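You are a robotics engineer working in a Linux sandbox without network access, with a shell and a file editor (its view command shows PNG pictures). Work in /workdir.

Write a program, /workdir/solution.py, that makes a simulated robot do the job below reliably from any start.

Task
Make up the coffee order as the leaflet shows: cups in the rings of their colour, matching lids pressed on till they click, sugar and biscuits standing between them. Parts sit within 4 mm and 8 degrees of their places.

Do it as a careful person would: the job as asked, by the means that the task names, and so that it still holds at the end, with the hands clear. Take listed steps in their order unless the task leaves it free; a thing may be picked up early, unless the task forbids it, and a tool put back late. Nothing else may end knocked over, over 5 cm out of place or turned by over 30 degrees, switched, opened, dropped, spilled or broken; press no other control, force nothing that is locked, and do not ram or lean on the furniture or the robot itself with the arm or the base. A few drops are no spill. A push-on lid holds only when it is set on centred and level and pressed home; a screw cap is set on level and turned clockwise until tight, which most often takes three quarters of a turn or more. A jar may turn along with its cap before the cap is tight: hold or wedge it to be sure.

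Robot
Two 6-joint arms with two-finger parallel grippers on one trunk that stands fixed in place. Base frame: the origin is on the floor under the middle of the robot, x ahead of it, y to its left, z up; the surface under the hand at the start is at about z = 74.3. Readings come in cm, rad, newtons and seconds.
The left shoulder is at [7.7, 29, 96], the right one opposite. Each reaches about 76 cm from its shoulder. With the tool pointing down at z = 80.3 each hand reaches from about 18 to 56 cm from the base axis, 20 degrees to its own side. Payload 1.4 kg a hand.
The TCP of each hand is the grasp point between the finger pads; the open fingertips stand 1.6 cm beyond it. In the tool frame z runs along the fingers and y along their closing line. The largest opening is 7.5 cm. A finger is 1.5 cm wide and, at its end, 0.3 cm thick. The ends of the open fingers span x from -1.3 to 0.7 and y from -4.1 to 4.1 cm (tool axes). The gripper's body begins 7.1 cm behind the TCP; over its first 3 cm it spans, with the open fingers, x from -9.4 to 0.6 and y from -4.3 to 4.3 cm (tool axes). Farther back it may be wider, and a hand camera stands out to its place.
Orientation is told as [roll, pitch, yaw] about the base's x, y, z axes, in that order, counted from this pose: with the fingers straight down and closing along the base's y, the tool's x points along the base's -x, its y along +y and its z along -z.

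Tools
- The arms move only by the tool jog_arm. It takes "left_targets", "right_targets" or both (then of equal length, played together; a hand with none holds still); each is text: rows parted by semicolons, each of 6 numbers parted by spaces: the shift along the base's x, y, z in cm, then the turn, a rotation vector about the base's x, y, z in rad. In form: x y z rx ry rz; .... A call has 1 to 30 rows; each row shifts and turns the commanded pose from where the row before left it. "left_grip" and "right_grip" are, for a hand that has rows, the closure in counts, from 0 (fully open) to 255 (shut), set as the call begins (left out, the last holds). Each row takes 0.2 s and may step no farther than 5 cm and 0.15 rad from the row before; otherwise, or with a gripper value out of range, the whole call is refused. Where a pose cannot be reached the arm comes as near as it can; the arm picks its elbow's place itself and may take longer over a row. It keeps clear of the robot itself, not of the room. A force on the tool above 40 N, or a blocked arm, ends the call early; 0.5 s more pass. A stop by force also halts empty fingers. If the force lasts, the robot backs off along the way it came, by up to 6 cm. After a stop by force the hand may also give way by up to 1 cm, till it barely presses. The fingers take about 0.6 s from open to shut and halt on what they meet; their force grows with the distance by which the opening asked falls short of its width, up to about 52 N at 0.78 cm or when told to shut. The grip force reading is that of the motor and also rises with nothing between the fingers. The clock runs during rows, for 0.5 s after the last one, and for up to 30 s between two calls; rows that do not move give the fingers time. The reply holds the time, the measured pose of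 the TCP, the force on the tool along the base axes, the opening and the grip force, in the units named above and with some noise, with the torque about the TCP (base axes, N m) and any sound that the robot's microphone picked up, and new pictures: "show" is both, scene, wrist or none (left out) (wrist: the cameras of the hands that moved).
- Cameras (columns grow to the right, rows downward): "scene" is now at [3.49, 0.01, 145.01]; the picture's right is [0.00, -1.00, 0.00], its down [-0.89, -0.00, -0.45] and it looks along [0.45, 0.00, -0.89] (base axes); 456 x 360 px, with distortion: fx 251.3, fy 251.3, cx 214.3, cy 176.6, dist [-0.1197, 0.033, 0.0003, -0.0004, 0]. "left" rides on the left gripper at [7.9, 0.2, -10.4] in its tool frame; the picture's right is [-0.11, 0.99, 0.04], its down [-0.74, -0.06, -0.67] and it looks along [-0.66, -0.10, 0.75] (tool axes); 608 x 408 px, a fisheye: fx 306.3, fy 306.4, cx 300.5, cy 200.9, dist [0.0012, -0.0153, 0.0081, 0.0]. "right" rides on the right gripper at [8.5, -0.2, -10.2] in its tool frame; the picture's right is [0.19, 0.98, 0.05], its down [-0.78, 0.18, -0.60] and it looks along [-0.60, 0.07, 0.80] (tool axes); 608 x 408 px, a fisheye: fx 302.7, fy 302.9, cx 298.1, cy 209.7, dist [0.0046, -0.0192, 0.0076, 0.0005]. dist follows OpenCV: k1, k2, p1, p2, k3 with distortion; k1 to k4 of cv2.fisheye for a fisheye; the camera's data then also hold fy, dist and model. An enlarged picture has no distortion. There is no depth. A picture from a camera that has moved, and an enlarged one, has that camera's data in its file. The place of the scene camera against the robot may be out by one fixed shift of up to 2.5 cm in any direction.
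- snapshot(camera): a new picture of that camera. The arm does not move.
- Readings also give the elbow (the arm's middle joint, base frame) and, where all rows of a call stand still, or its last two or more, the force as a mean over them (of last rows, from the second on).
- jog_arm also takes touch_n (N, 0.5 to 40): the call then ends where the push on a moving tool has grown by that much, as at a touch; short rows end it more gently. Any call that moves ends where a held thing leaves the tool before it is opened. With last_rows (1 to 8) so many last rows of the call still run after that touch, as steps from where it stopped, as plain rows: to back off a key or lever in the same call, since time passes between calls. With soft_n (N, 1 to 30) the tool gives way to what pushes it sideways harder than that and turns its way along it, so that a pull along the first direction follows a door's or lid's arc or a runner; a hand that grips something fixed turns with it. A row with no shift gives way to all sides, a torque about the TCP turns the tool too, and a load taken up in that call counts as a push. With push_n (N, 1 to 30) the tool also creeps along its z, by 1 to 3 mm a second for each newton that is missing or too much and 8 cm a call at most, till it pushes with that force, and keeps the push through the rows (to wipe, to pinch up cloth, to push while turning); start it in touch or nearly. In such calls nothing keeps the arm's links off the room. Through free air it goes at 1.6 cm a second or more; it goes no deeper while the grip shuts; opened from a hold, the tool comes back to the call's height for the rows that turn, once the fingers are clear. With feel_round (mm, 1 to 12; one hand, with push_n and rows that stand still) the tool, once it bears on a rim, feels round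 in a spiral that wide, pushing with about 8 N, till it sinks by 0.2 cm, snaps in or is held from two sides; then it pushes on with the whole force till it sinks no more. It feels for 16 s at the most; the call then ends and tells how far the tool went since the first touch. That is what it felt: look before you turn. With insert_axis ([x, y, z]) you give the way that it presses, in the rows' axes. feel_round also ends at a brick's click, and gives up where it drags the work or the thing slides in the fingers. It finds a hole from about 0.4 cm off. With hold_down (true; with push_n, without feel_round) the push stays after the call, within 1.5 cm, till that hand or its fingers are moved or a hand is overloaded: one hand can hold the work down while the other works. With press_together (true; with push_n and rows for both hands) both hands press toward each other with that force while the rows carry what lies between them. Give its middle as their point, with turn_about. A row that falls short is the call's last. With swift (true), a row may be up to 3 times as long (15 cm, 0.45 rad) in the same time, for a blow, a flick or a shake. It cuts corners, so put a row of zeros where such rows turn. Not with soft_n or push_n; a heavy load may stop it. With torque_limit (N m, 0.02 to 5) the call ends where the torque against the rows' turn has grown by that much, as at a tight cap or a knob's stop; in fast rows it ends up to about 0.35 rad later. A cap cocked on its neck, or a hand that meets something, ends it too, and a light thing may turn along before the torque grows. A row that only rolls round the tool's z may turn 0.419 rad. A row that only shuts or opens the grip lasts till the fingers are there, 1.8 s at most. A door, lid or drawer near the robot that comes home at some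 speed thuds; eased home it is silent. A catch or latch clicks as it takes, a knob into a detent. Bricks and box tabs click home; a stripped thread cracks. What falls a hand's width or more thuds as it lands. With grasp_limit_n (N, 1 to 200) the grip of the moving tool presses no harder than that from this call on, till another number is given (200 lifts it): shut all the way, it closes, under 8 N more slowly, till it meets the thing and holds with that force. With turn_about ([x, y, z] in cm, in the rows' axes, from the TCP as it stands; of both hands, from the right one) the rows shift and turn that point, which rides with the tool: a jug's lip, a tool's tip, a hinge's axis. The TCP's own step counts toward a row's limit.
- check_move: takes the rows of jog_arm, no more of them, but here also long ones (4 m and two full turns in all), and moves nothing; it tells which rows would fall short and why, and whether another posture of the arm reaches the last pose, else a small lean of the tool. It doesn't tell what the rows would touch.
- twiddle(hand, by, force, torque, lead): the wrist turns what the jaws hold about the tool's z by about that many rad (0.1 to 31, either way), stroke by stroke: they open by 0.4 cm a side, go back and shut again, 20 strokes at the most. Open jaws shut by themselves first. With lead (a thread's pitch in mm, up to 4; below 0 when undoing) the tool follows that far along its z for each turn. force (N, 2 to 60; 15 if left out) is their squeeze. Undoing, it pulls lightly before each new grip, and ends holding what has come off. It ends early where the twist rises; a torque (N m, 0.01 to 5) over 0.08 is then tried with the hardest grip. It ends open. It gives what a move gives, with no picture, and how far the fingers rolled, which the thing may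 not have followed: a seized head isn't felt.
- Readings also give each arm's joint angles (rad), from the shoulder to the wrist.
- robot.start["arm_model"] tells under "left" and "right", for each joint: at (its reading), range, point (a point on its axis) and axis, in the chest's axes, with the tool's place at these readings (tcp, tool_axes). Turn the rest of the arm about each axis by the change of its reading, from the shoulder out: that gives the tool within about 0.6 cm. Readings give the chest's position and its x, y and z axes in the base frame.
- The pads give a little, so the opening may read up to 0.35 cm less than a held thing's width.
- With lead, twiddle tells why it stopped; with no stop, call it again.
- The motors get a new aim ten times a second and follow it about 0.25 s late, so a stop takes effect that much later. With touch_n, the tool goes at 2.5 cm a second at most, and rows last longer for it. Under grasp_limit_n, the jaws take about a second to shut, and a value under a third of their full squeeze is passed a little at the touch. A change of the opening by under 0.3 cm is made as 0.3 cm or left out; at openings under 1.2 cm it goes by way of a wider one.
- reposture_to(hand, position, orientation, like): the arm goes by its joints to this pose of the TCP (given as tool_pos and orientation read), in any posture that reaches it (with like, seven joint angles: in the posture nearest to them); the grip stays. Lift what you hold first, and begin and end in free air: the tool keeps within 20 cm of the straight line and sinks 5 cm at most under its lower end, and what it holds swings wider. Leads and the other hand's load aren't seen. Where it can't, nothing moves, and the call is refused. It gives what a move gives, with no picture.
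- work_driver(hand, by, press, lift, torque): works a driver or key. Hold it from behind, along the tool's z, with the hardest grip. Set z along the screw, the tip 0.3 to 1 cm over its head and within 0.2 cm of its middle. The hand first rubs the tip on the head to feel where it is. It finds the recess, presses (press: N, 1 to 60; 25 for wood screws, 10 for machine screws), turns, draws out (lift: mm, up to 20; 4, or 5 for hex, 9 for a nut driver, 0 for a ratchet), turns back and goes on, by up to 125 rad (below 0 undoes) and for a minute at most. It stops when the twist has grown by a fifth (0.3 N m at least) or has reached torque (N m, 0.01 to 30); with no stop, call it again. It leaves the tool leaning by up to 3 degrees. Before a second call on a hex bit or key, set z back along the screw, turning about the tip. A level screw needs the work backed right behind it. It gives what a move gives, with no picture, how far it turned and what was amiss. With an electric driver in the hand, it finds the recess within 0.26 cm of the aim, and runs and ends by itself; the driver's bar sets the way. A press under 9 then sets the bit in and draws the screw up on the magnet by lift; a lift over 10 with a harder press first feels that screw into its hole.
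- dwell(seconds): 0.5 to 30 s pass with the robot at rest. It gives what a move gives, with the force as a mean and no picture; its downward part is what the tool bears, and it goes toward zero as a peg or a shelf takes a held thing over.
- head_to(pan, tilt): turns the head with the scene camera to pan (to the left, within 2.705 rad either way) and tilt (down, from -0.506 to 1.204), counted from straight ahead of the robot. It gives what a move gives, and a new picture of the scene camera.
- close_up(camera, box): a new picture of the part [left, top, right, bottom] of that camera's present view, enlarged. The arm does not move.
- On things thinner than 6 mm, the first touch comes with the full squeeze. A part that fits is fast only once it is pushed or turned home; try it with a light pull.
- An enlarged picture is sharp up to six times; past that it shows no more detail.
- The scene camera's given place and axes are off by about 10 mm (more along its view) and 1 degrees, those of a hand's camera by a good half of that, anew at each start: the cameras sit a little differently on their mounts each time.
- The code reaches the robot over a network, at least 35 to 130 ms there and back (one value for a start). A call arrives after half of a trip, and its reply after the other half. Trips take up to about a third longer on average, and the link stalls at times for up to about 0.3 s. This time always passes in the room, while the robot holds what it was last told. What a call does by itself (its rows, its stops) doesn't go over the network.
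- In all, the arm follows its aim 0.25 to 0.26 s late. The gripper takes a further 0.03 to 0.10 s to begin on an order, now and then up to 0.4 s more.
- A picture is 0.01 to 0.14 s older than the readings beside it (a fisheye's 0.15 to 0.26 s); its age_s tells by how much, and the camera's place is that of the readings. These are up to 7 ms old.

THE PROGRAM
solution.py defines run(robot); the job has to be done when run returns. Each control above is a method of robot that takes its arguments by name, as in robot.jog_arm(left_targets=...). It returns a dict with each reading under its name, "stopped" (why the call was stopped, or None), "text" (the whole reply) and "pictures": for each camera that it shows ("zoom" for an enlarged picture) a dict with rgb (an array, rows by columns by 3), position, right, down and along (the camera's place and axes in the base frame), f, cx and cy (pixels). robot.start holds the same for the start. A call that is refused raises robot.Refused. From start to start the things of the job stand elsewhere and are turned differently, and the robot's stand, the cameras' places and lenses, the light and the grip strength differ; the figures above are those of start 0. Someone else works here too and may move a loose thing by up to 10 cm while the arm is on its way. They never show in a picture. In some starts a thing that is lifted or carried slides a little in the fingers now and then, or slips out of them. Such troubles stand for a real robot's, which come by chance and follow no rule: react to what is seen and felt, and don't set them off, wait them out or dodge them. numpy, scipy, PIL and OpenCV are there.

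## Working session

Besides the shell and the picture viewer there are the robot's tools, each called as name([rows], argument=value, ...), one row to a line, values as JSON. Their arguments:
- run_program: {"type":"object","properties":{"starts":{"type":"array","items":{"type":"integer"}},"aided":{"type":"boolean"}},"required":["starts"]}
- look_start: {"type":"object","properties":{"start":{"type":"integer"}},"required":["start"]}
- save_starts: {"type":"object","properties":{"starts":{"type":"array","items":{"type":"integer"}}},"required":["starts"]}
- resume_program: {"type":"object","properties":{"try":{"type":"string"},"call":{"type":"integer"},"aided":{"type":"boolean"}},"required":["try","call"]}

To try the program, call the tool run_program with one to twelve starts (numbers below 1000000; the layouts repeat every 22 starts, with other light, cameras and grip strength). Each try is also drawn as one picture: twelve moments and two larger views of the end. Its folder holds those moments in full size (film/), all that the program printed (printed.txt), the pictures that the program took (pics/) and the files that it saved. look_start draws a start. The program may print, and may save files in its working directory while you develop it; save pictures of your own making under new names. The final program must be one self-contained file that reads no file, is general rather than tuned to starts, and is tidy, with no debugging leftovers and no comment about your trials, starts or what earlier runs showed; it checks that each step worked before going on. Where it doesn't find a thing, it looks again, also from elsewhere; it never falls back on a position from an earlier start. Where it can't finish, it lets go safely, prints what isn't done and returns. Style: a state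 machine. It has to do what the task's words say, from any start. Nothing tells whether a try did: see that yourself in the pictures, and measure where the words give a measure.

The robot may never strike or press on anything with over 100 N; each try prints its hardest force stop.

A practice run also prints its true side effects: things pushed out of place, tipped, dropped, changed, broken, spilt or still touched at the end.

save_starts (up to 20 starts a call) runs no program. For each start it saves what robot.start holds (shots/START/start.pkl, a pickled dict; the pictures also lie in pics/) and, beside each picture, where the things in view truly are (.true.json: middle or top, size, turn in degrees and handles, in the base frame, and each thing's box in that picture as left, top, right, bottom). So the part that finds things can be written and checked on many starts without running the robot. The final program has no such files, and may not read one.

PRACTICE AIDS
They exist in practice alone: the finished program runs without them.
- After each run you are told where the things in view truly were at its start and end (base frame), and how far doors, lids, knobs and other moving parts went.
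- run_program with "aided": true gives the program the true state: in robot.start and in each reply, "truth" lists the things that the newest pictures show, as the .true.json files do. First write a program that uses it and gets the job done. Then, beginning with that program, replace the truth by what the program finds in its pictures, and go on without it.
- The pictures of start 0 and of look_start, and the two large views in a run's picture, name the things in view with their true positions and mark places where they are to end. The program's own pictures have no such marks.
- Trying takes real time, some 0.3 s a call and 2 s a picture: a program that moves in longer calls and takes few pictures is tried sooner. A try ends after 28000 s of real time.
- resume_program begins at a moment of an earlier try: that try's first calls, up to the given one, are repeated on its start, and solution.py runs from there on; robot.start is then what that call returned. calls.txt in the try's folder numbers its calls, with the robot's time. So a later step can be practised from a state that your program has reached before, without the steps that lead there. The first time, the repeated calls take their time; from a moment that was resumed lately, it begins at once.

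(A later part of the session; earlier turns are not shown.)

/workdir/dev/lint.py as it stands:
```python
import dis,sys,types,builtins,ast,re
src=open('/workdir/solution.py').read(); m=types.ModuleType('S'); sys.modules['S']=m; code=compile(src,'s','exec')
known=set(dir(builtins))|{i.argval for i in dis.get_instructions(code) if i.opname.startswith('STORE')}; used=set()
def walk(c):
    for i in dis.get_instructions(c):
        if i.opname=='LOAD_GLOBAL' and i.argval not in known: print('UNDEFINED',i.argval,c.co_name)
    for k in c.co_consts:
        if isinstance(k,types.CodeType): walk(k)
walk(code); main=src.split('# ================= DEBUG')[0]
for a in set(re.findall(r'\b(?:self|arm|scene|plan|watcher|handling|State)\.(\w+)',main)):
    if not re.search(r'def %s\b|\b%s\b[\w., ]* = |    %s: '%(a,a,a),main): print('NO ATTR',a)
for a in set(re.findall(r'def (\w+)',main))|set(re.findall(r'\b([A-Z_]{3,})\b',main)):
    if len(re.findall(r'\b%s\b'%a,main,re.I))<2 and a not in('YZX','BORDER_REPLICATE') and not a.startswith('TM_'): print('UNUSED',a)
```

View /workdir/v/a.png

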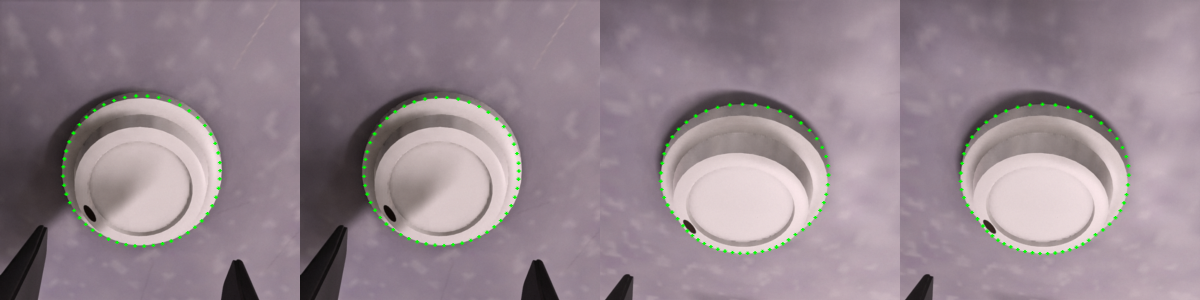

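```bash
cd /workdir && cp dev/final_048.py solution.py && wc -l parts/* && grep -n "mistaken\|not_there\|def see_loose" parts/*.py && cat mk.sh && cat dev/ed.py
```

```text
   158 parts/1_base.py
   625 parts/2_shapes.py
   366 parts/3_arm.py
   284 parts/4_plan.py
   166 parts/5_scene.py
   691 parts/6_job.py
  2290 total
parts/5_scene.py:26:        self.mistaken = []   # parts that weren't there when a hand came for them
parts/5_scene.py:129:                                    for other in self.mistaken)
parts/6_job.py:201:    def see_loose(self, part):
parts/6_job.py:328:    def not_there(self):
parts/6_job.py:330:        self.scene.mistaken.append(self.plan.part)
parts/6_job.py:425:            return self.not_there()
parts/6_job.py:442:                    return self.not_there()
#!/bin/sh
# mk.sh [final|extra.py]
cd /workdir
if [ "$1" = final ]; then cat parts/*.py > solution.py; else cat parts/*.py dev/tail.py $1 > solution.py; fi
python3 -c "import ast;ast.parse(open('solution.py').read())" && wc -l solution.py
python3 dev/lint.py
def sub(f,a,b,n=1):
    f='/workdir/parts/'+[x for x in __import__('os').listdir('/workdir/parts') if x.startswith(str(f))][0]
    s=open(f).read(); assert s.count(a)>=1,('missing',a); assert n==0 or s.count(a)==n,('count',s.count(a),a); open(f,'w').write(s.replace(a,b))
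def span(f,a,b,new):
    f='/workdir/parts/'+[x for x in __import__('os').listdir('/workdir/parts') if x.startswith(str(f))][0]
    s=open(f).read(); i=s.index(a); j=s.index(b,i+1) if b else len(s); open(f,'w').write(s[:i]+new+s[j:])
```

```bash
cd /workdir && cat parts/5_scene.py
```

```text
# ---------------------------------------------------------------- what is where

CARRIER_BOX = lattice((-15, 15), (-15, 15), (0, 8))
NEARBY = 0.3 * lattice(range(-2, 3), range(-2, 3), (0,))
YAWS = [turn(yaw * DEG * UP) for yaw in range(0, 180, 10)]
# A biscuit whose caddy is jolted may come to rest against a long side of its pocket.
POCKET_LEANS = [turn((lean * DEG, 0, 0)) for lean in (15, -15)]
GOOD_MATCH, FAIR_MATCH = 0.7, 0.45
CADDY_CANDIDATES = 8


def named(items, name):
    return [item for item in items if item.name == name]


class Scene:
    """The carrier with its seats, and the loose things round it."""

    def __init__(self, carrier):
        self.carrier = carrier
        self.table = carrier.position[2]
        self.seats = seats_of_the_order()
        self.fixtures = [PLATE]
        self.loose = []
        self.strays = []     # loose parts that have fallen, and that a survey wouldn't find
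        self.mistaken = []   # parts that weren't there when a hand came for them
        self.overviews = []
        self.outset = None   # the first overviews, and the loose things that were found in them

    def seated(self, carrier):
        return [seat.part.moved(carrier.pose) for seat in self.seats if seat.part]

    def things(self):
        return [self.carrier] + self.seated(self.carrier) + self.loose + self.fixtures

    def missing(self, name):
        empty = sum(not seat.part for seat in named(self.seats, name))
        return (CADDY_CANDIDATES if name == "caddy" else empty) - len(named(self.loose, name))

    def forget(self, part):
        self.loose = [thing for thing in self.loose if thing is not part]
        self.strays = [thing for thing in self.strays if thing is not part]

    def find_leaflet(self, view):
        """Find the leaflet, so that no hand meets it and its drawings aren't taken for parts."""
        behind = upright(self.carrier.position + (22, 0, 0))
        found = best_match(seek(view, Thing("leaflet", behind, scale), 20, doubts(2, 0, 0, 4),
                                angles=np.arange(-18, 19, 3) * DEG)
                           for scale in np.arange(0.92, 1.1, 0.02))
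        if found.match > GOOD_MATCH:
            self.fixtures.append(found)

    def see_carrier(self, camera, doubt, screens=()):
        """The carrier as the camera sees it; it is sought farther off if it has been moved."""
        view = camera.look(self.carrier.position + CARRIER_BOX)
        near = seek(view, self.carrier, 1.5, doubt, [*screens, *self.seated(self.carrier)])
        if near.match > GOOD_MATCH:
            return near
        view = camera.look(self.carrier.position + 1.7 * CARRIER_BOX)
        far = seek(view, self.carrier, 12, doubt, [*screens, *self.seated(self.carrier)],
                   angles=np.arange(-48, 49, 4) * DEG)
        far = fit(view, far, doubt, [*screens, *self.seated(far)], window=0.9)
        return far if far.match > near.match + 0.1 else near

    def move_carrier(self, found):
        if found.match > FAIR_MATCH:
            pose = upright((*found.position[:2], self.table), yaw_of(found.pose))
            self.carrier = replace(self.carrier, pose=pose)

    def look_over(self, head):
        """Find the carrier, and take enlarged pictures of the two halves of the table."""
        self.move_carrier(self.see_carrier(head, doubts(1, 0, 0, 5)))
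        heights = (self.table, self.table + 5)
        self.overviews = [head.look(lattice((18, 72), (-4 * side, 51 * side), heights))
                          for side in (1, -1)]

    def place_at(self, view, pixel):
        """Where the line of sight through the pixel first comes near the table or a thing."""
        line = view.pose[:3, 3] + np.outer(np.arange(40, 130, 0.5), view.ray(pixel))
        room = [line[:, 2] - self.table - 1] + [thing.distance(line) for thing in self.things()]
        return line[np.argmax(np.min(room, axis=0) < 0.7)]

    def changes(self, before, known):
        """Where the overviews differ from those before, apart from the known things: the area
        and the place of each patch, with the picture of the difference."""
        for old, new in zip(before, self.overviews):
            change = new.minus(old)
            mask = (norm(change.rgb, axis=2) > 30).astype(np.uint8)
            for thing in known:
                pixels = new.project(thing.corners()).astype(np.int32)
                cv2.fillConvexPoly(mask, cv2.convexHull(pixels), 0)
            mask = cv2.morphologyEx(mask, cv2.MORPH_OPEN, np.ones((3, 3)))
            mask = cv2.morphologyEx(mask, cv2.MORPH_CLOSE, np.ones((9, 9)))
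            for left, top, width, height, area in cv2.connectedComponentsWithStats(mask)[2][1:]:
                place = self.place_at(new, (left + width / 2, top + height / 2))
                yield area / new.pixels_per_cm(place) ** 2, place, change

    def add_stray(self, found):
        """Take the fit for a fallen part if it is clear and of no known thing; tells if so."""
        apart = min(norm(thing.middle() - found.middle()) for thing in self.things())
        if found.match < (0.75 if found.kind == "stick" else 0.6) or apart < 1.2:
            return False
        self.strays.append(found)
        self.loose.append(found)
        return True

    def shows_seated(self, views, seat):
        """Whether one of the views shows the seat's part in its place."""
        part = seat.part.moved(self.carrier.pose)
        screens = [self.carrier] + [other.part.moved(self.carrier.pose) for other in self.seats
                                    if other.part and other is not seat]
        return any(fit(view, part, doubts(0.15, 0.1, 1), screens).match > 0.3 for view in views)

    def free_spots(self, nearest, farthest):
        spots = lattice(np.arange(nearest, farthest, 0.5), np.arange(-56, 56, 0.5), (self.table,))
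        for thing in self.things():
            reach = norm(thing.corners() - thing.position, axis=1).max() + 2
            near = norm(spots - thing.position, axis=1) < reach
            near[near] = thing.distance(spots[near] + 0.3 * UP) < 1.5
            spots = spots[~near]
        return spots

    def gather(self, views, name, spots, turns, least):
        """Add the clearest things of this name at the spots, as many as are missing."""
        sample, screens, found = Thing(name, np.eye(4), self.carrier.scale), self.things(), []
        for view in views if self.missing(name) else ():
            for score, thing in scan(view, sample, spots, turns, screens, self.missing(name) + 3):
                score *= 0.5 ** sum(other.name == name and norm(other.position - thing.position) < 2
                                    for other in self.mistaken)
                if score > least and (thing.kind not in ("cup", "lid")
                                      or looks_right(view, thing, screens)):
                    found.append((score, thing))
        for _, thing in sorted(found, key=lambda entry: -entry[0]):
            apart = 3 if thing.kind in SLIM else 5
            if self.missing(name) and all(norm(other.position - thing.position) > apart
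                                          for other in self.loose if other.kind == thing.kind):
                self.loose.append(thing)

    def find_caddies(self, views):
        """Find the caddies and what stands in them. A strip of brown floor can look like a caddy,
        so of all that do, those two are kept in which most parts stand."""
        self.gather(views, "caddy", self.free_spots(18, 76), YAWS, 0.15)
        caddies = named(self.loose, "caddy")
        pockets = np.vstack([(x, 0, CADDY_FLOOR) + NEARBY for x in (POCKET_AT, -POCKET_AT)])
        sought = (("biscuit", [np.eye(3)]), ("sugar stick", [np.eye(3)]), ("biscuit", POCKET_LEANS))
        for name, leans in sought if caddies else ():
            self.gather(views, name, np.vstack([caddy.world(pockets) for caddy in caddies]),
                        [caddy.pose[:3, :3] @ lean for caddy in caddies for lean in leans], 0.25)
        stock = Counter()
        for part in self.loose:
            round_it = [caddy for caddy in caddies if caddy.distance(part.position) < 0]
            if round_it and part.kind in SLIM and part not in self.strays:
                caddy = best_match(round_it)
                part.pose = part.centred(part.middle(), caddy.pose[:3, :3]).pose
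                stock[caddy] += 1
        for caddy in sorted(caddies, key=lambda each: -stock[each])[2:]:
            self.forget(caddy)

    def take_stock(self, views, nearest, farthest):
        """Find the caddies with their parts, and the cups and lids that stand so far ahead."""
        self.find_caddies(views)
        for name, least in (("black cup", 0.35), ("black lid", 0.45), ("white cup", 0.35),
                            ("white lid", 0.45)):
            self.gather(views, name, self.free_spots(nearest, farthest), [np.eye(3)], least)
```

```bash
cd /workdir && sed -n 1,480p parts/6_job.py
```

```text
# ---------------------------------------------------------------- the job

TABLE_GUESS = 74.0
# Where a hand looks at the carrier from: its offset from it, on its own side, lean and swerve.
LOOKOUTS = [((-14, 12, 23), 10, 0), ((-8, 30, 17), 20, 17), ((6, 30, 17), 25, 0),
            ((2, 16, 15), 25, 17), ((-8, 7, 14), 25, -17), ((-12, -4, 15), 25, 0),
            ((-6, 5, 21), 5, 17)]
# Where a hand searches the table from: its place on its own side, its heading and its lean.
SEARCH_POSTS = [(26, 34, 24, 0.5, 0), (26, 38, 18, 0.0, -24), (32, 26, 24, 0.0, 0),
                (26, 14, 18, 0.0, -24), (28, 16, 24, -0.5, 0)]
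# Where a hand watches a seat from while the other fills it: its offset, on its own side.
WATCH_POSTS = np.array([(-5.5, 19, 26), (-13, 15, 26), (3, 19.5, 26)])
# Where a part that caught on a rim is aimed next, in the tool's heading.
PECKS = 0.2 * np.array([(0, 0, 0), (0, 0, 0), (1, 0, 0), (-1, 0, 0), (0, 1, 0), (0, -1, 0)])
AIM_HEIGHTS = np.array([5.6, 3.4, 2.1, 1.5, 0.9, 0.3])
MOST_OFF, MOST_TILT = 0.4, 8 * DEG
MOST_LAG = 0.065
MOST_ATTEMPTS = 12
LID_FORCE = 31


class State(Enum):
    CALIBRATE = auto()
    SURVEY = auto()
    SEARCH = auto()
    COMB = auto()
    CHOOSE = auto()
    PEEK = auto()
    APPROACH = auto()
    GRASP = auto()
    DRAW = auto()
    HOIST = auto()
    CARRY = auto()
    MEASURE = auto()
    AIM = auto()
    THREAD = auto()
    INSERT = auto()
    RELEASE = auto()
    CHECK = auto()
    HAND_OVER = auto()
    PUT_BACK = auto()
    BACK_OFF = auto()
    TRACE = auto()
    REVIEW = auto()
    FINISH = auto()
    DONE = auto()


HOLDING = (State.CARRY, State.MEASURE, State.AIM, State.THREAD, State.INSERT, State.HAND_OVER)
TAKING = (State.PEEK, State.APPROACH, State.GRASP, State.DRAW, State.HOIST)
AT_WORK = (*TAKING, *HOLDING, State.RELEASE, State.CHECK)
SEARCHING = (State.SEARCH, State.COMB, State.TRACE)


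class Job:
    """The state machine: each state has a method of its name, which gives the next state."""

    def __init__(self, robot):
        self.link = Link(robot)
        self.head = Head(self.link)
        self.arms = [Arm(self.link, name) for name in ("left", "right")]
        self.scene = None
        self.plan = None
        self.offer = None           # the plan of a hand that holds the part out to the other
        self.gripped = None         # the part as the fingers took it, in the tool's axes
        self.held = None            # the same as it was last seen
        self.watcher_offset = None  # from the frame of the watching hand to that of the other
        self.attempts = Counter()   # by the name of the part
        self.visits = Counter()     # of each state since the plan was made

    def run(self):
        state = State.CALIBRATE
        while state is not State.DONE:
            self.visits[state] += 1
            try:
                state = getattr(self, state.name.lower())()
            except Slipped:
                state = State.BACK_OFF
            except (self.link.robot.Refused, ValueError, cv2.error) as trouble:
                print(f"{state.name} could not go on: {trouble}")
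                state = self.after_trouble(state)
        seats = self.scene.seats if self.scene else seats_of_the_order()
        undone = [seat.name for seat in seats if not seat.part]
        print("Not done: " + ", ".join(undone) if undone else "The order is made up.")

    def after_trouble(self, state):
        """The state that follows a refused call or a picture that can't be measured."""
        if state in HOLDING and (self.plan.seat or self.plan.hands_over):
            return State.PUT_BACK
        if state in AT_WORK:
            return State.BACK_OFF
        if state in SEARCHING:
            return State.SURVEY
        return State.DONE if state is State.FINISH else State.FINISH

    # helpers

    def planner(self):
        return Planner(self.arms, self.scene.carrier, self.scene.things())

    def screens(self):
        others = [thing for thing in self.scene.things() if thing is not self.plan.part]
        return self.hands() + others

    def hands(self):
        return [part for arm in self.arms for part in arm.parts()]

    def park(self):
        self.watcher_offset = None
        for arm in self.arms:
            arm.park()

    def sight_carrier(self, arm, calibration):
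        """Look at the carrier from each lookout; tells from how many it was found."""
        count = 0
        for offset, lean, swerve in LOOKOUTS:
            middle = calibration.carrier.position
            place = middle + np.multiply(offset, (1, arm.side, 1))
            arm.face(place, bearing(middle - place) + arm.side * swerve * DEG, lean)
            if arm.fingertips_match < 0.85:
                arm.find_fingertips()
            view = arm.look()
            found = find_carrier(view, calibration.carrier, 7, np.array([-5, 0, 5]) * DEG,
                                 arm.parts())
            if found.match > 0.55:
                calibration.add(arm, view, found)
                calibration.solve()
                count += 1
        arm.park()
        return count

    def look_round(self, place):
        """Enlarged pictures of the place from the head, and from two sides with the nearer hand."""
        arm, box = self.arms[int(place[1] < 0)], place + lattice((-6, 6), (-6, 6), (-3, 5))
        views = [self.head.look(box)]
        for swerve in (-0.8, 0.8):
            arm.face(place, bearing(place - arm.shoulder) + swerve, 10, point=(-3, 0, 17))
            views.append(arm.look(box))
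        arm.park()
        return views

    def follow(self, part, changes, lost_at):
        """Look for a fallen part where the table has changed, first near where it was lost."""
        changes = sorted(changes, key=lambda c: (5 + norm(c[1][:2] - lost_at)) / min(c[0], 8))
        leads = [(place, [change]) for area, place, change in changes if area > 1]
        for place, views in leads[:3] + [(np.r_[lost_at, self.scene.table + 3], [])]:
            near = self.look_round(place)
            found = locate(views + near, part, place, self.scene.things())
            likely = part.kind != "stick" or yellowness(near, found) > 0.22
            if likely and self.scene.add_stray(found):
                break

    def open_seats(self):
        """The seats of the leaflet's first step that is neither done nor given up."""
        seats = [seat for seat in self.scene.seats
                 if seat.is_ready() and self.attempts[seat.name] < MOST_ATTEMPTS]
        return [seat for seat in seats if seat.kind == seats[0].kind]

    def see_held(self):
        """The part as it hangs in the fingers; it may have slid along their faces and, unless it
        is a lid held by its dome, turned. A stick's sides fit at any height, so its foot is also
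        sought lower down."""
        views, screens, tool = self.look_at(self.hanging()), self.screens(), self.plan.arm.pose()
        part, handling = self.gripped.moved(tool), HANDLING[self.held.kind]
        yaw = part.kind == "biscuit"
        doubt, faces = doubts(0.3, 0.2, handling.sway, yaw), tool[:3, [2, 0, 1]]
        found = best_match(fit(views, each, doubt, screens) for each in (part, part.from_near()))
        swing = 0 if part.kind == "lid" and self.plan.part.stands() else 24
        slid = [seek(views, part, handling.slide, doubts(0.3, 0.3, swing / 6, yaw), screens, faces,
                     depths=(-0.15, 0, 0.15), angles=[angle * DEG])
                for angle in range(-swing, swing + 1, 4)]
        better = [each for each in slid if norm(each.position - part.position) < handling.slide
                  and each.match > found.match + 0.08 and each.seen > found.seen]
        found = max(better, key=worth, default=found)
        found = best_match([found, fit(views, self.hanging(), doubt, screens, window=0.12)])
        sags = np.arange(0, 1.7, 0.4) if part.kind == "stick" else ()
        lower = [found.moved(frame(position=-sag * found.pose[:3, 2])) for sag in sags]
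        return best_match([found] + [fit(views, each, doubt, screens) for each in lower])

    def shut(self, width):
        """Shut the fingers on the part, but no further than to the width."""
        arm, kind = self.plan.arm, self.held.kind
        arm.grip(width, grasp_limit_n=HANDLING[kind].squeeze)
        arm.least_width = 0.1 if kind == "stick" else 0.6 * self.plan.grip.width

    def grip_feels_right(self):
        width, felt = self.plan.grip.width, self.plan.arm.width()
        return (0.1 if self.plan.part.kind == "stick" else width - 0.45) < felt < width + 0.45

    def if_held(self, found, state):
        """Take over how the part was found in the fingers; gives the state if it's well held.
        For a stick that isn't seen the fingers feel, by shutting all the way."""
        if found.match > (FAIR_MATCH if self.grip_feels_right() else GOOD_MATCH):
            self.held = found.moved(inv(self.plan.arm.pose()))
        elif self.held.kind == "stick":
            self.shut(0)
        elif not self.grip_feels_right() and self.plan.seat:
            return State.PUT_BACK
        return state

    def see_loose(self, part):
        """The part under the open hand. Its height at rest is known better than it is seen."""
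        arm, screens = self.plan.arm, self.screens()
        if not part.stands() and part.kind not in SLIM:
            view = arm.look_at(part, 2.0)
            return seek(view, part, 2.0, doubts(0.7, 0.7, 2, 2), screens, view.pose[:3, :3])
        part = part.moved(frame(position=(self.plan.part.position - part.position) * UP))
        yaw = 10 * (part.kind == "biscuit" or not part.stands())
        view, doubt = arm.look_at(part, 1.5), doubts(1, 0.06, 0, yaw)
        fits = [seek(view, part, 1.5, doubt, screens)]
        if part.kind == "biscuit" and part.stands() and fits[0].match < GOOD_MATCH:
            leaned = [part.centred(part.middle(), part.pose[:3, :3] @ by) for by in POCKET_LEANS]
            fits += [seek(view, each, 1.5, doubt, screens) for each in leaned]
        return best_match(fits)

    def pocket_is_down(self):
        """Whether the held stick's pocket shows round it at the height of a caddy that stands on
        the table. That of a lifted caddy seems to lie behind the stick."""
        stick, span = self.hanging(), np.arange(-2.1, 2.11, 0.05)
        pocket = Thing("round pocket", upright((*self.foot()[:2], self.scene.table)), stick.scale)
        view, shifts = self.plan.arm.look_at(pocket, 2.5), lattice(span, span, (0,))
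        seen_at = shifts[sweep(view, pocket, shifts, 0.015, [stick]).argmax()]
        behind = unit((pocket.position - view.pose[:3, 3]) * (1, 1, 0))
        return norm(seen_at) < 1.1 and seen_at @ behind < 0.6

    def watcher(self):
        return next(arm for arm in self.arms if arm is not self.plan.arm)

    def look_at(self, part):
        """Enlarged pictures of the part from the hand at work and, if it watches, the other."""
        views = [self.plan.arm.look_at(part, 2.0)]
        if self.watcher_offset is not None:
            views.append(self.watcher().look_at(part, 2.5))
            views[1].pose = self.watcher_offset @ views[1].pose
        return views

    def hanging(self):
        return self.held.moved(self.plan.arm.pose())

    def watch_post(self):
        """The post from which the other hand sees most of the seat's mouth, across the view of
        the hand at work."""
        plan, watcher = self.plan, self.watcher()
        mouth = put(plan.goal, revolved([(1, self.rim()), (1, self.rim() + 1.5)], 12))
        ahead = unit((plan.goal[:3, 3] - put(plan.release, HAND_CAMERA)) * (1, 1, 0))

        def merit(post):
            eye = put(post, HAND_CAMERA)
            hidden = sum(part.hides(eye, mouth).mean()
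                         for part in self.scene.seated(self.scene.carrier))
            across = norm(np.cross(ahead, unit((plan.goal[:3, 3] - eye) * (1, 1, 0))))
            return min(across, 0.8) - 2 * hidden

        place = (*plan.goal[:2, 3], self.scene.table)
        return max((watcher.stance(place + offset, bearing(-offset), 30)
                    for offset in WATCH_POSTS * (1, watcher.side, 1)), key=merit)

    def look_by_seat(self, part, carrier):
        """Pictures of the part that are set right by the carrier's marks next to it, with the
        things that hide it in them."""
        views, screens = self.look_at(part), self.hands() + self.scene.seated(carrier)
        for view in views:
            seen = fit(view, carrier, doubts(0.3, 0), screens + [part], window=0.5)
            view.pose = shifted(view.pose, carrier.position - seen.position)
        return views, screens + [carrier]

    def see_by_seat(self, part, carrier, doubt):
        views, screens = self.look_by_seat(part, carrier)
        return fit(views, part, doubt, screens, window=0.5)

    def see_at_hole(self, carrier):
        """The held stick as seen, the level way from its foot to its hole, and its print."""
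        views, screens = self.look_by_seat(self.hanging(), carrier)
        stick = fit(views, self.hanging(), doubts(0.15, 0, 2), screens, window=0.5)
        foot = fit(views, replace(stick, name="foot of a stick"), doubts(0.15, 0.05, 5), screens)
        way = self.plan.goal[:3, 3] - foot.world(max(0.2, -self.over_rim()) * UP)
        return stick, way * (1, 1, 0), [print_of(view, stick, screens) for view in views]

    def see_seat(self, carrier):
        """Find the goal anew from the carrier in the hand's picture; gives the carrier as seen."""
        if self.plan.seat:
            arm = self.plan.arm
            view = arm.look()
            screens = arm.parts() + [self.hanging()] + self.scene.seated(carrier)
            known = self.scene.carrier
            level = replace(known, pose=frame(known.pose[:3, :3], carrier.position))
            found = fit(view, level, doubts(0.4, 0.3, 0.5, 0.7), screens, window=0.7)
            carrier = found if found.match > FAIR_MATCH else carrier
            self.plan.goal = self.plan.seat.pose(carrier)
        return carrier

    def tool_goal(self, height):
        """The tool's pose that holds the part as it is to stand, at this height over its goal."""
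        goal = self.plan.goal
        twist = yaw_of(inv(goal) @ self.plan.release @ self.held.pose)
        if self.held.kind == "biscuit":
            twist -= wrapped(twist, np.pi)
        return shifted(goal @ upright((0, 0, 0), twist), height * UP) @ inv(self.held.pose)

    def peck(self, state):
        """How far beside its straight way the part is aimed, after so many visits of the state."""
        heading = bearing(self.plan.arm.pose()[:3, 1]) - np.pi / 2
        return turn(heading * UP) @ PECKS[self.visits[state] % len(PECKS)]

    def foot(self):
        return put(self.plan.arm.pose(), self.held.position)

    def rim(self):
        """The height of the seat's rim over the goal."""
        return HANDLING[self.held.kind].depth * self.held.scale if self.plan.seat else 0.0

    def over_rim(self):
        return self.foot()[2] - self.plan.goal[2, 3] - self.rim()

    def lift(self):
        """Take the held part straight up to the height of travel."""
        arm = self.plan.arm
        for _ in range(3):
            goal = self.planner().raised(arm.pose(), norm(self.held.position))
            if goal[2, 3] > arm.pose()[2, 3] + 0.5:
                arm.edge_to(goal)

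    def balk(self):
        """The hand doesn't get to the part in this stance; another is to be tried."""
        self.plan.arm.balks.append(self.plan.grasp)
        return State.BACK_OFF

    def not_there(self):
        """The hand doesn't see the part where it was thought to be."""
        self.scene.mistaken.append(self.plan.part)
        return State.BACK_OFF

    def withdraw(self):
        arm = self.plan.arm
        arm.edge_by(max(0, self.scene.table + 14 - arm.pose()[2, 3]) * UP)

    # the states

    def calibrate(self):
        """Learn the errors of the arms and the cameras from many looks at the carrier."""
        self.park()
        self.head.turn_to(0.0, 1.05 - 0.05 * self.visits[State.CALIBRATE])
        guess = Thing("carrier", upright((42, 0, TABLE_GUESS)))
        found = find_carrier(self.head.lens, guess, 24, np.arange(0, 360, 6) * DEG)
        view = self.head.look(found.position + CARRIER_BOX)
        found = fit(view, found, doubts(2, 2, 4, 4))
        if found.match > FAIR_MATCH:
            eye = view.pose[:3, 3]
            scale = (eye[2] - TABLE_GUESS) / (eye[2] - found.position[2])
            pose = upright(eye + scale * (found.position - eye), yaw_of(found.pose))
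            calibration = Calibration(Thing("carrier", pose, scale))
            calibration.add(self.head, view, found)
            sightings = min([self.sight_carrier(arm, calibration) for arm in self.arms])
            if sightings >= 4 and calibration.solve() < 4 * self.visits[State.CALIBRATE]:
                self.scene = Scene(calibration.carrier)
                self.scene.find_leaflet(self.head.look())
                return State.SURVEY
        for owner in [self.head] + self.arms:
            owner.errors = np.zeros_like(owner.errors)
        return State.CALIBRATE if self.visits[State.CALIBRATE] < 3 else State.FINISH

    def survey(self):
        """With the arms out of the way, find the carrier and all that stands round it."""
        scene = self.scene
        self.park()
        scene.look_over(self.head)
        scene.loose = list(scene.strays)
        scene.take_stock(scene.overviews, nearest=18, farthest=63)
        scene.outset = scene.outset or (scene.overviews, list(scene.loose))
        return State.CHOOSE

    def search(self):
        """A part of this step hasn't been found: look for it from the hands, which also see better
        than the head what stands close to the robot's plate."""
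        scene, views = self.scene, []
        for arm in self.arms:
            for x, y, height, heading, lean in SEARCH_POSTS:
                arm.face((x, y * arm.side, scene.table + height), heading * arm.side, lean)
                views.append(arm.look())
            arm.park()
        scene.loose = [thing for thing in scene.loose if thing in scene.strays
                       or thing.kind not in ("cup", "lid") or thing.position[0] > PLATE_EDGE + 6]
        scene.take_stock(views, nearest=12, farthest=70)
        return State.CHOOSE

    def comb(self):
        """A part is still missing: look wherever the table has changed since the outset."""
        scene = self.scene
        before, loose = scene.outset
        known = loose + scene.loose + scene.seated(scene.carrier)
        for name in dict.fromkeys(seat.name for seat in self.open_seats()):
            if scene.missing(name):
                self.follow(Thing(name, np.eye(4), scene.carrier.scale),
                            scene.changes(before, known), scene.carrier.position[:2])
        return State.CHOOSE

    def choose(self):
        """Pick the next move of this step: that of a fallen part first, then the hardest."""
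        scene, seats = self.scene, self.open_seats()
        if not seats:
            return State.REVIEW
        names = dict.fromkeys(seat.name for seat in seats)
        plans = [self.planner().first_move(parts, named(seats, name)) for name in names
                 if (parts := named(scene.strays, name) or named(scene.loose, name))]
        plans = [plan for plan in plans if plan.merit > 0]
        if plans:
            self.plan = min(plans, key=lambda plan: (plan.part not in scene.strays, plan.merit))
            self.held = None
            self.attempts[self.plan.part.name] += 1
            self.visits.clear()
            return State.PEEK if self.plan.is_blind() else State.APPROACH
        for state in (State.SEARCH, State.COMB):
            if not self.visits[state]:
                return state
        self.attempts.update(dict.fromkeys(names, MOST_ATTEMPTS // 2))
        self.visits.clear()
        return State.SURVEY

    def peek(self):
        """The hand won't see the part from above, so it measures its place from ahead."""
        plan, part = self.plan, self.plan.part
        plan.arm.face((PLATE_EDGE + 10, part.position[1], self.scene.table + 14), 0, -30)
        found = self.see_loose(part.from_near())
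        if found.match < FAIR_MATCH:
            return self.not_there()
        part.pose, plan.grasp = found.pose, found.pose @ inv(part.pose) @ plan.grasp
        return State.APPROACH

    def approach(self):
        """Come down over the part with open fingers, steering by pictures if they can show it."""
        plan, arm, up = self.plan, self.plan.arm, self.plan.way_up()
        part = plan.part.from_near()
        to_top = (part.corners() @ up).max() - (put(plan.grasp, FINGER_ENDS) @ up).min()
        near = shifted(plan.grasp, (to_top + 3.5) * up)
        over = self.planner().raised(shifted(near, 3 * up), 4.6)
        if not (arm.move(over, width=plan.grip.opening) and arm.move(near, pace=2)):
            return self.balk()
        for height in (2.0, 1.0, 0.4):
            if not self.visits[State.PEEK]:
                found = self.see_loose(part)
                if found.match < FAIR_MATCH:
                    return self.not_there()
                part, plan.grasp = found, found.pose @ inv(part.pose) @ plan.grasp
            if not arm.edge_to(shifted(plan.grasp, (to_top + height) * plan.way_up())):
                return self.balk()
        if norm(np.cross(gap(plan.grasp, arm.pose())[:3], plan.way_up())) > 0.6:
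            return self.balk()
        self.held = replace(plan.part, pose=inv(plan.grasp) @ part.pose)
        return State.GRASP

    def grasp(self):
        """Go down round the part and shut the fingers on it."""
        plan, arm, kind, up = self.plan, self.plan.arm, self.held.kind, self.plan.way_up()
        depth = gap(arm.pose(), plan.grasp)[:3] @ up
        if arm.lower(depth, stride=1.0, give=0.5 if kind == "lid" else 0.9, up=up) > 0.4:
            return self.balk()
        self.held = self.held.moved(inv(arm.pose()) @ plan.grasp)
        self.held.pose[1, 3] = 0
        if kind == "stick":
            self.held.name = "held stick"
        self.gripped = self.held
        self.shut(plan.grip.width / 2 if kind == "stick" else 0)
        if not self.grip_feels_right():
            return State.BACK_OFF
        self.link.snaps = 0
        if self.offer:
            giver, self.offer = self.offer.arm, None
            giver.step_back()
        in_caddy = kind == "stick" and plan.part.stands() and self.pocket_is_down()
        return State.DRAW if in_caddy else State.HOIST

    def draw(self):
        """Draw a stick most of the way out of its caddy. If the light caddy comes along, it is
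        set down again, and the stick is drawn up another side of its pocket."""
        arm, start = self.plan.arm, shifted(self.plan.grasp, 1.5 * self.peck(State.DRAW))
        for height in (0.4, 0.9, 1.4):
            arm.edge_to(shifted(start, height * UP), pace=0.4)
        if self.pocket_is_down():
            return State.HOIST
        for height in (0.7, 0.1):
```

```bash
cd /workdir && cat dev/t164.py; grep -n "^def \|^class " parts/2_shapes.py; ls runs | tail -20
```

```text
import rp; from rp import *
rp.D='/workdir/runs/049_start582/pics/'
g=Log('50:582'); e=[e for e in g.L if e[0]=='state'][-1]; a=g.arm((0,0,0,{'arm':'right'},0,e[5])); loose=[TH(t) for t in e[6]]
print(TH(e[4]).position,TH(e[4]).scale,[(t.position,t.match) for t in loose if t.name=='white lid']); ims=[]
for n in ('407_zoom','360_zoom'):
    v=S.View(rp.pic(n)); v.pose=a.camera_pose(v.told); a.told=v.told@S.inv(a.told_mount)
    p=min([t for t in loose if t.name=='white lid'],key=lambda t:S.norm(v.project(t.position)-v.size/2))
    for dz in (0,-.3,.3,.6):
        f=S.seek(v,p.moved(S.frame(position=dz*S.UP)),1.5,S.doubts(1,.06),a.parts()); print(n,dz,f.position-p.position,'%.2f'%f.match,f.seen)
        if not dz: ims.append(draw(v,[f],size=300))
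    f=S.seek(v,p,1.5,S.doubts(1,.6),a.parts(),depths=np.arange(-1,1.1,.2)); print('free',f.position-p.position,'%.2f'%f.match,f.seen); ims.append(draw(v,[f],size=300))
mont(ims,'/workdir/v/a.png',4)
for x in g.L:
    if x[0]=='scan' and x[3]['name']=='white lid': print([(round(c,2),f1(t['pose'][:2,3])) for c,t in x[5]])
30:def circle(radius, z, count=48, centre=(0, 0)):
36:def rectangle(half, z, centre=(0, 0)):
41:def revolved(profile, count=48):
45:def edge_samples(start, end, spacing, face_a, face_b, inside, tint):
52:class Solid:
80:class Shape:
113:def carrier_shape():
125:def cup_shape():
132:def lid_shape(tint):
138:def stick_shape(round_up_to, looseness):
148:def biscuit_shape():
160:def leaflet_shape():
171:def plate_shape():
182:def finger_shape(side):
188:def fingertips_shape():
230:class Thing:
298:def doubts(across, height, tilt=0.0, yaw=0.0):
304:def outline(view, thing, screens=()):
320:def edge_strength(steps, tints):
326:def sweep(view, thing, shifts, blur, screens=()):
340:def nearest_edges(view, pixels, normals, tints, window):
354:def pulls(view, thing, screens, window):
369:def fit(views, thing, doubt, screens=(), window=0.4):
388:def worth(found):
392:def best_match(fits):
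396:def peaks_of(scores, spots, apart):
403:def seek(views, thing, radius, doubt, screens=(), axes=np.eye(3), depths=(0,), angles=(0,)):
420:def scan(view, thing, spots, turns, screens, count):
442:def fit_loosely(views, thing, doubt, screens):
453:def attitudes(kind, tilts):
462:def likeliest(views, choices, count):
473:def resting_fits(views, part, place, things):
485:def leaning_fits(views, part, place, things, resting):
506:def yellowness(views, stick):
513:def locate(views, part, place, things):
533:def clearness(view, thing, screens=()):
543:def looks_right(view, thing, screens=()):
561:def print_of(view, stick, screens):
572:def print_lag(before, after):
581:def shade_and_warmth(rgb):
587:def carrier_pattern(yaw, scale, cell):
603:def find_carrier(view, guess, radius, yaws, screens=()):
048_start567
048_start568
048_start569
048_start570
048_start571
048_start572
048_start573
048_start576
048_start585
049_start574
049_start575
049_start577
049_start578
049_start579
049_start580
049_start581
049_start582
049_start583
049_start584
050_start582
```

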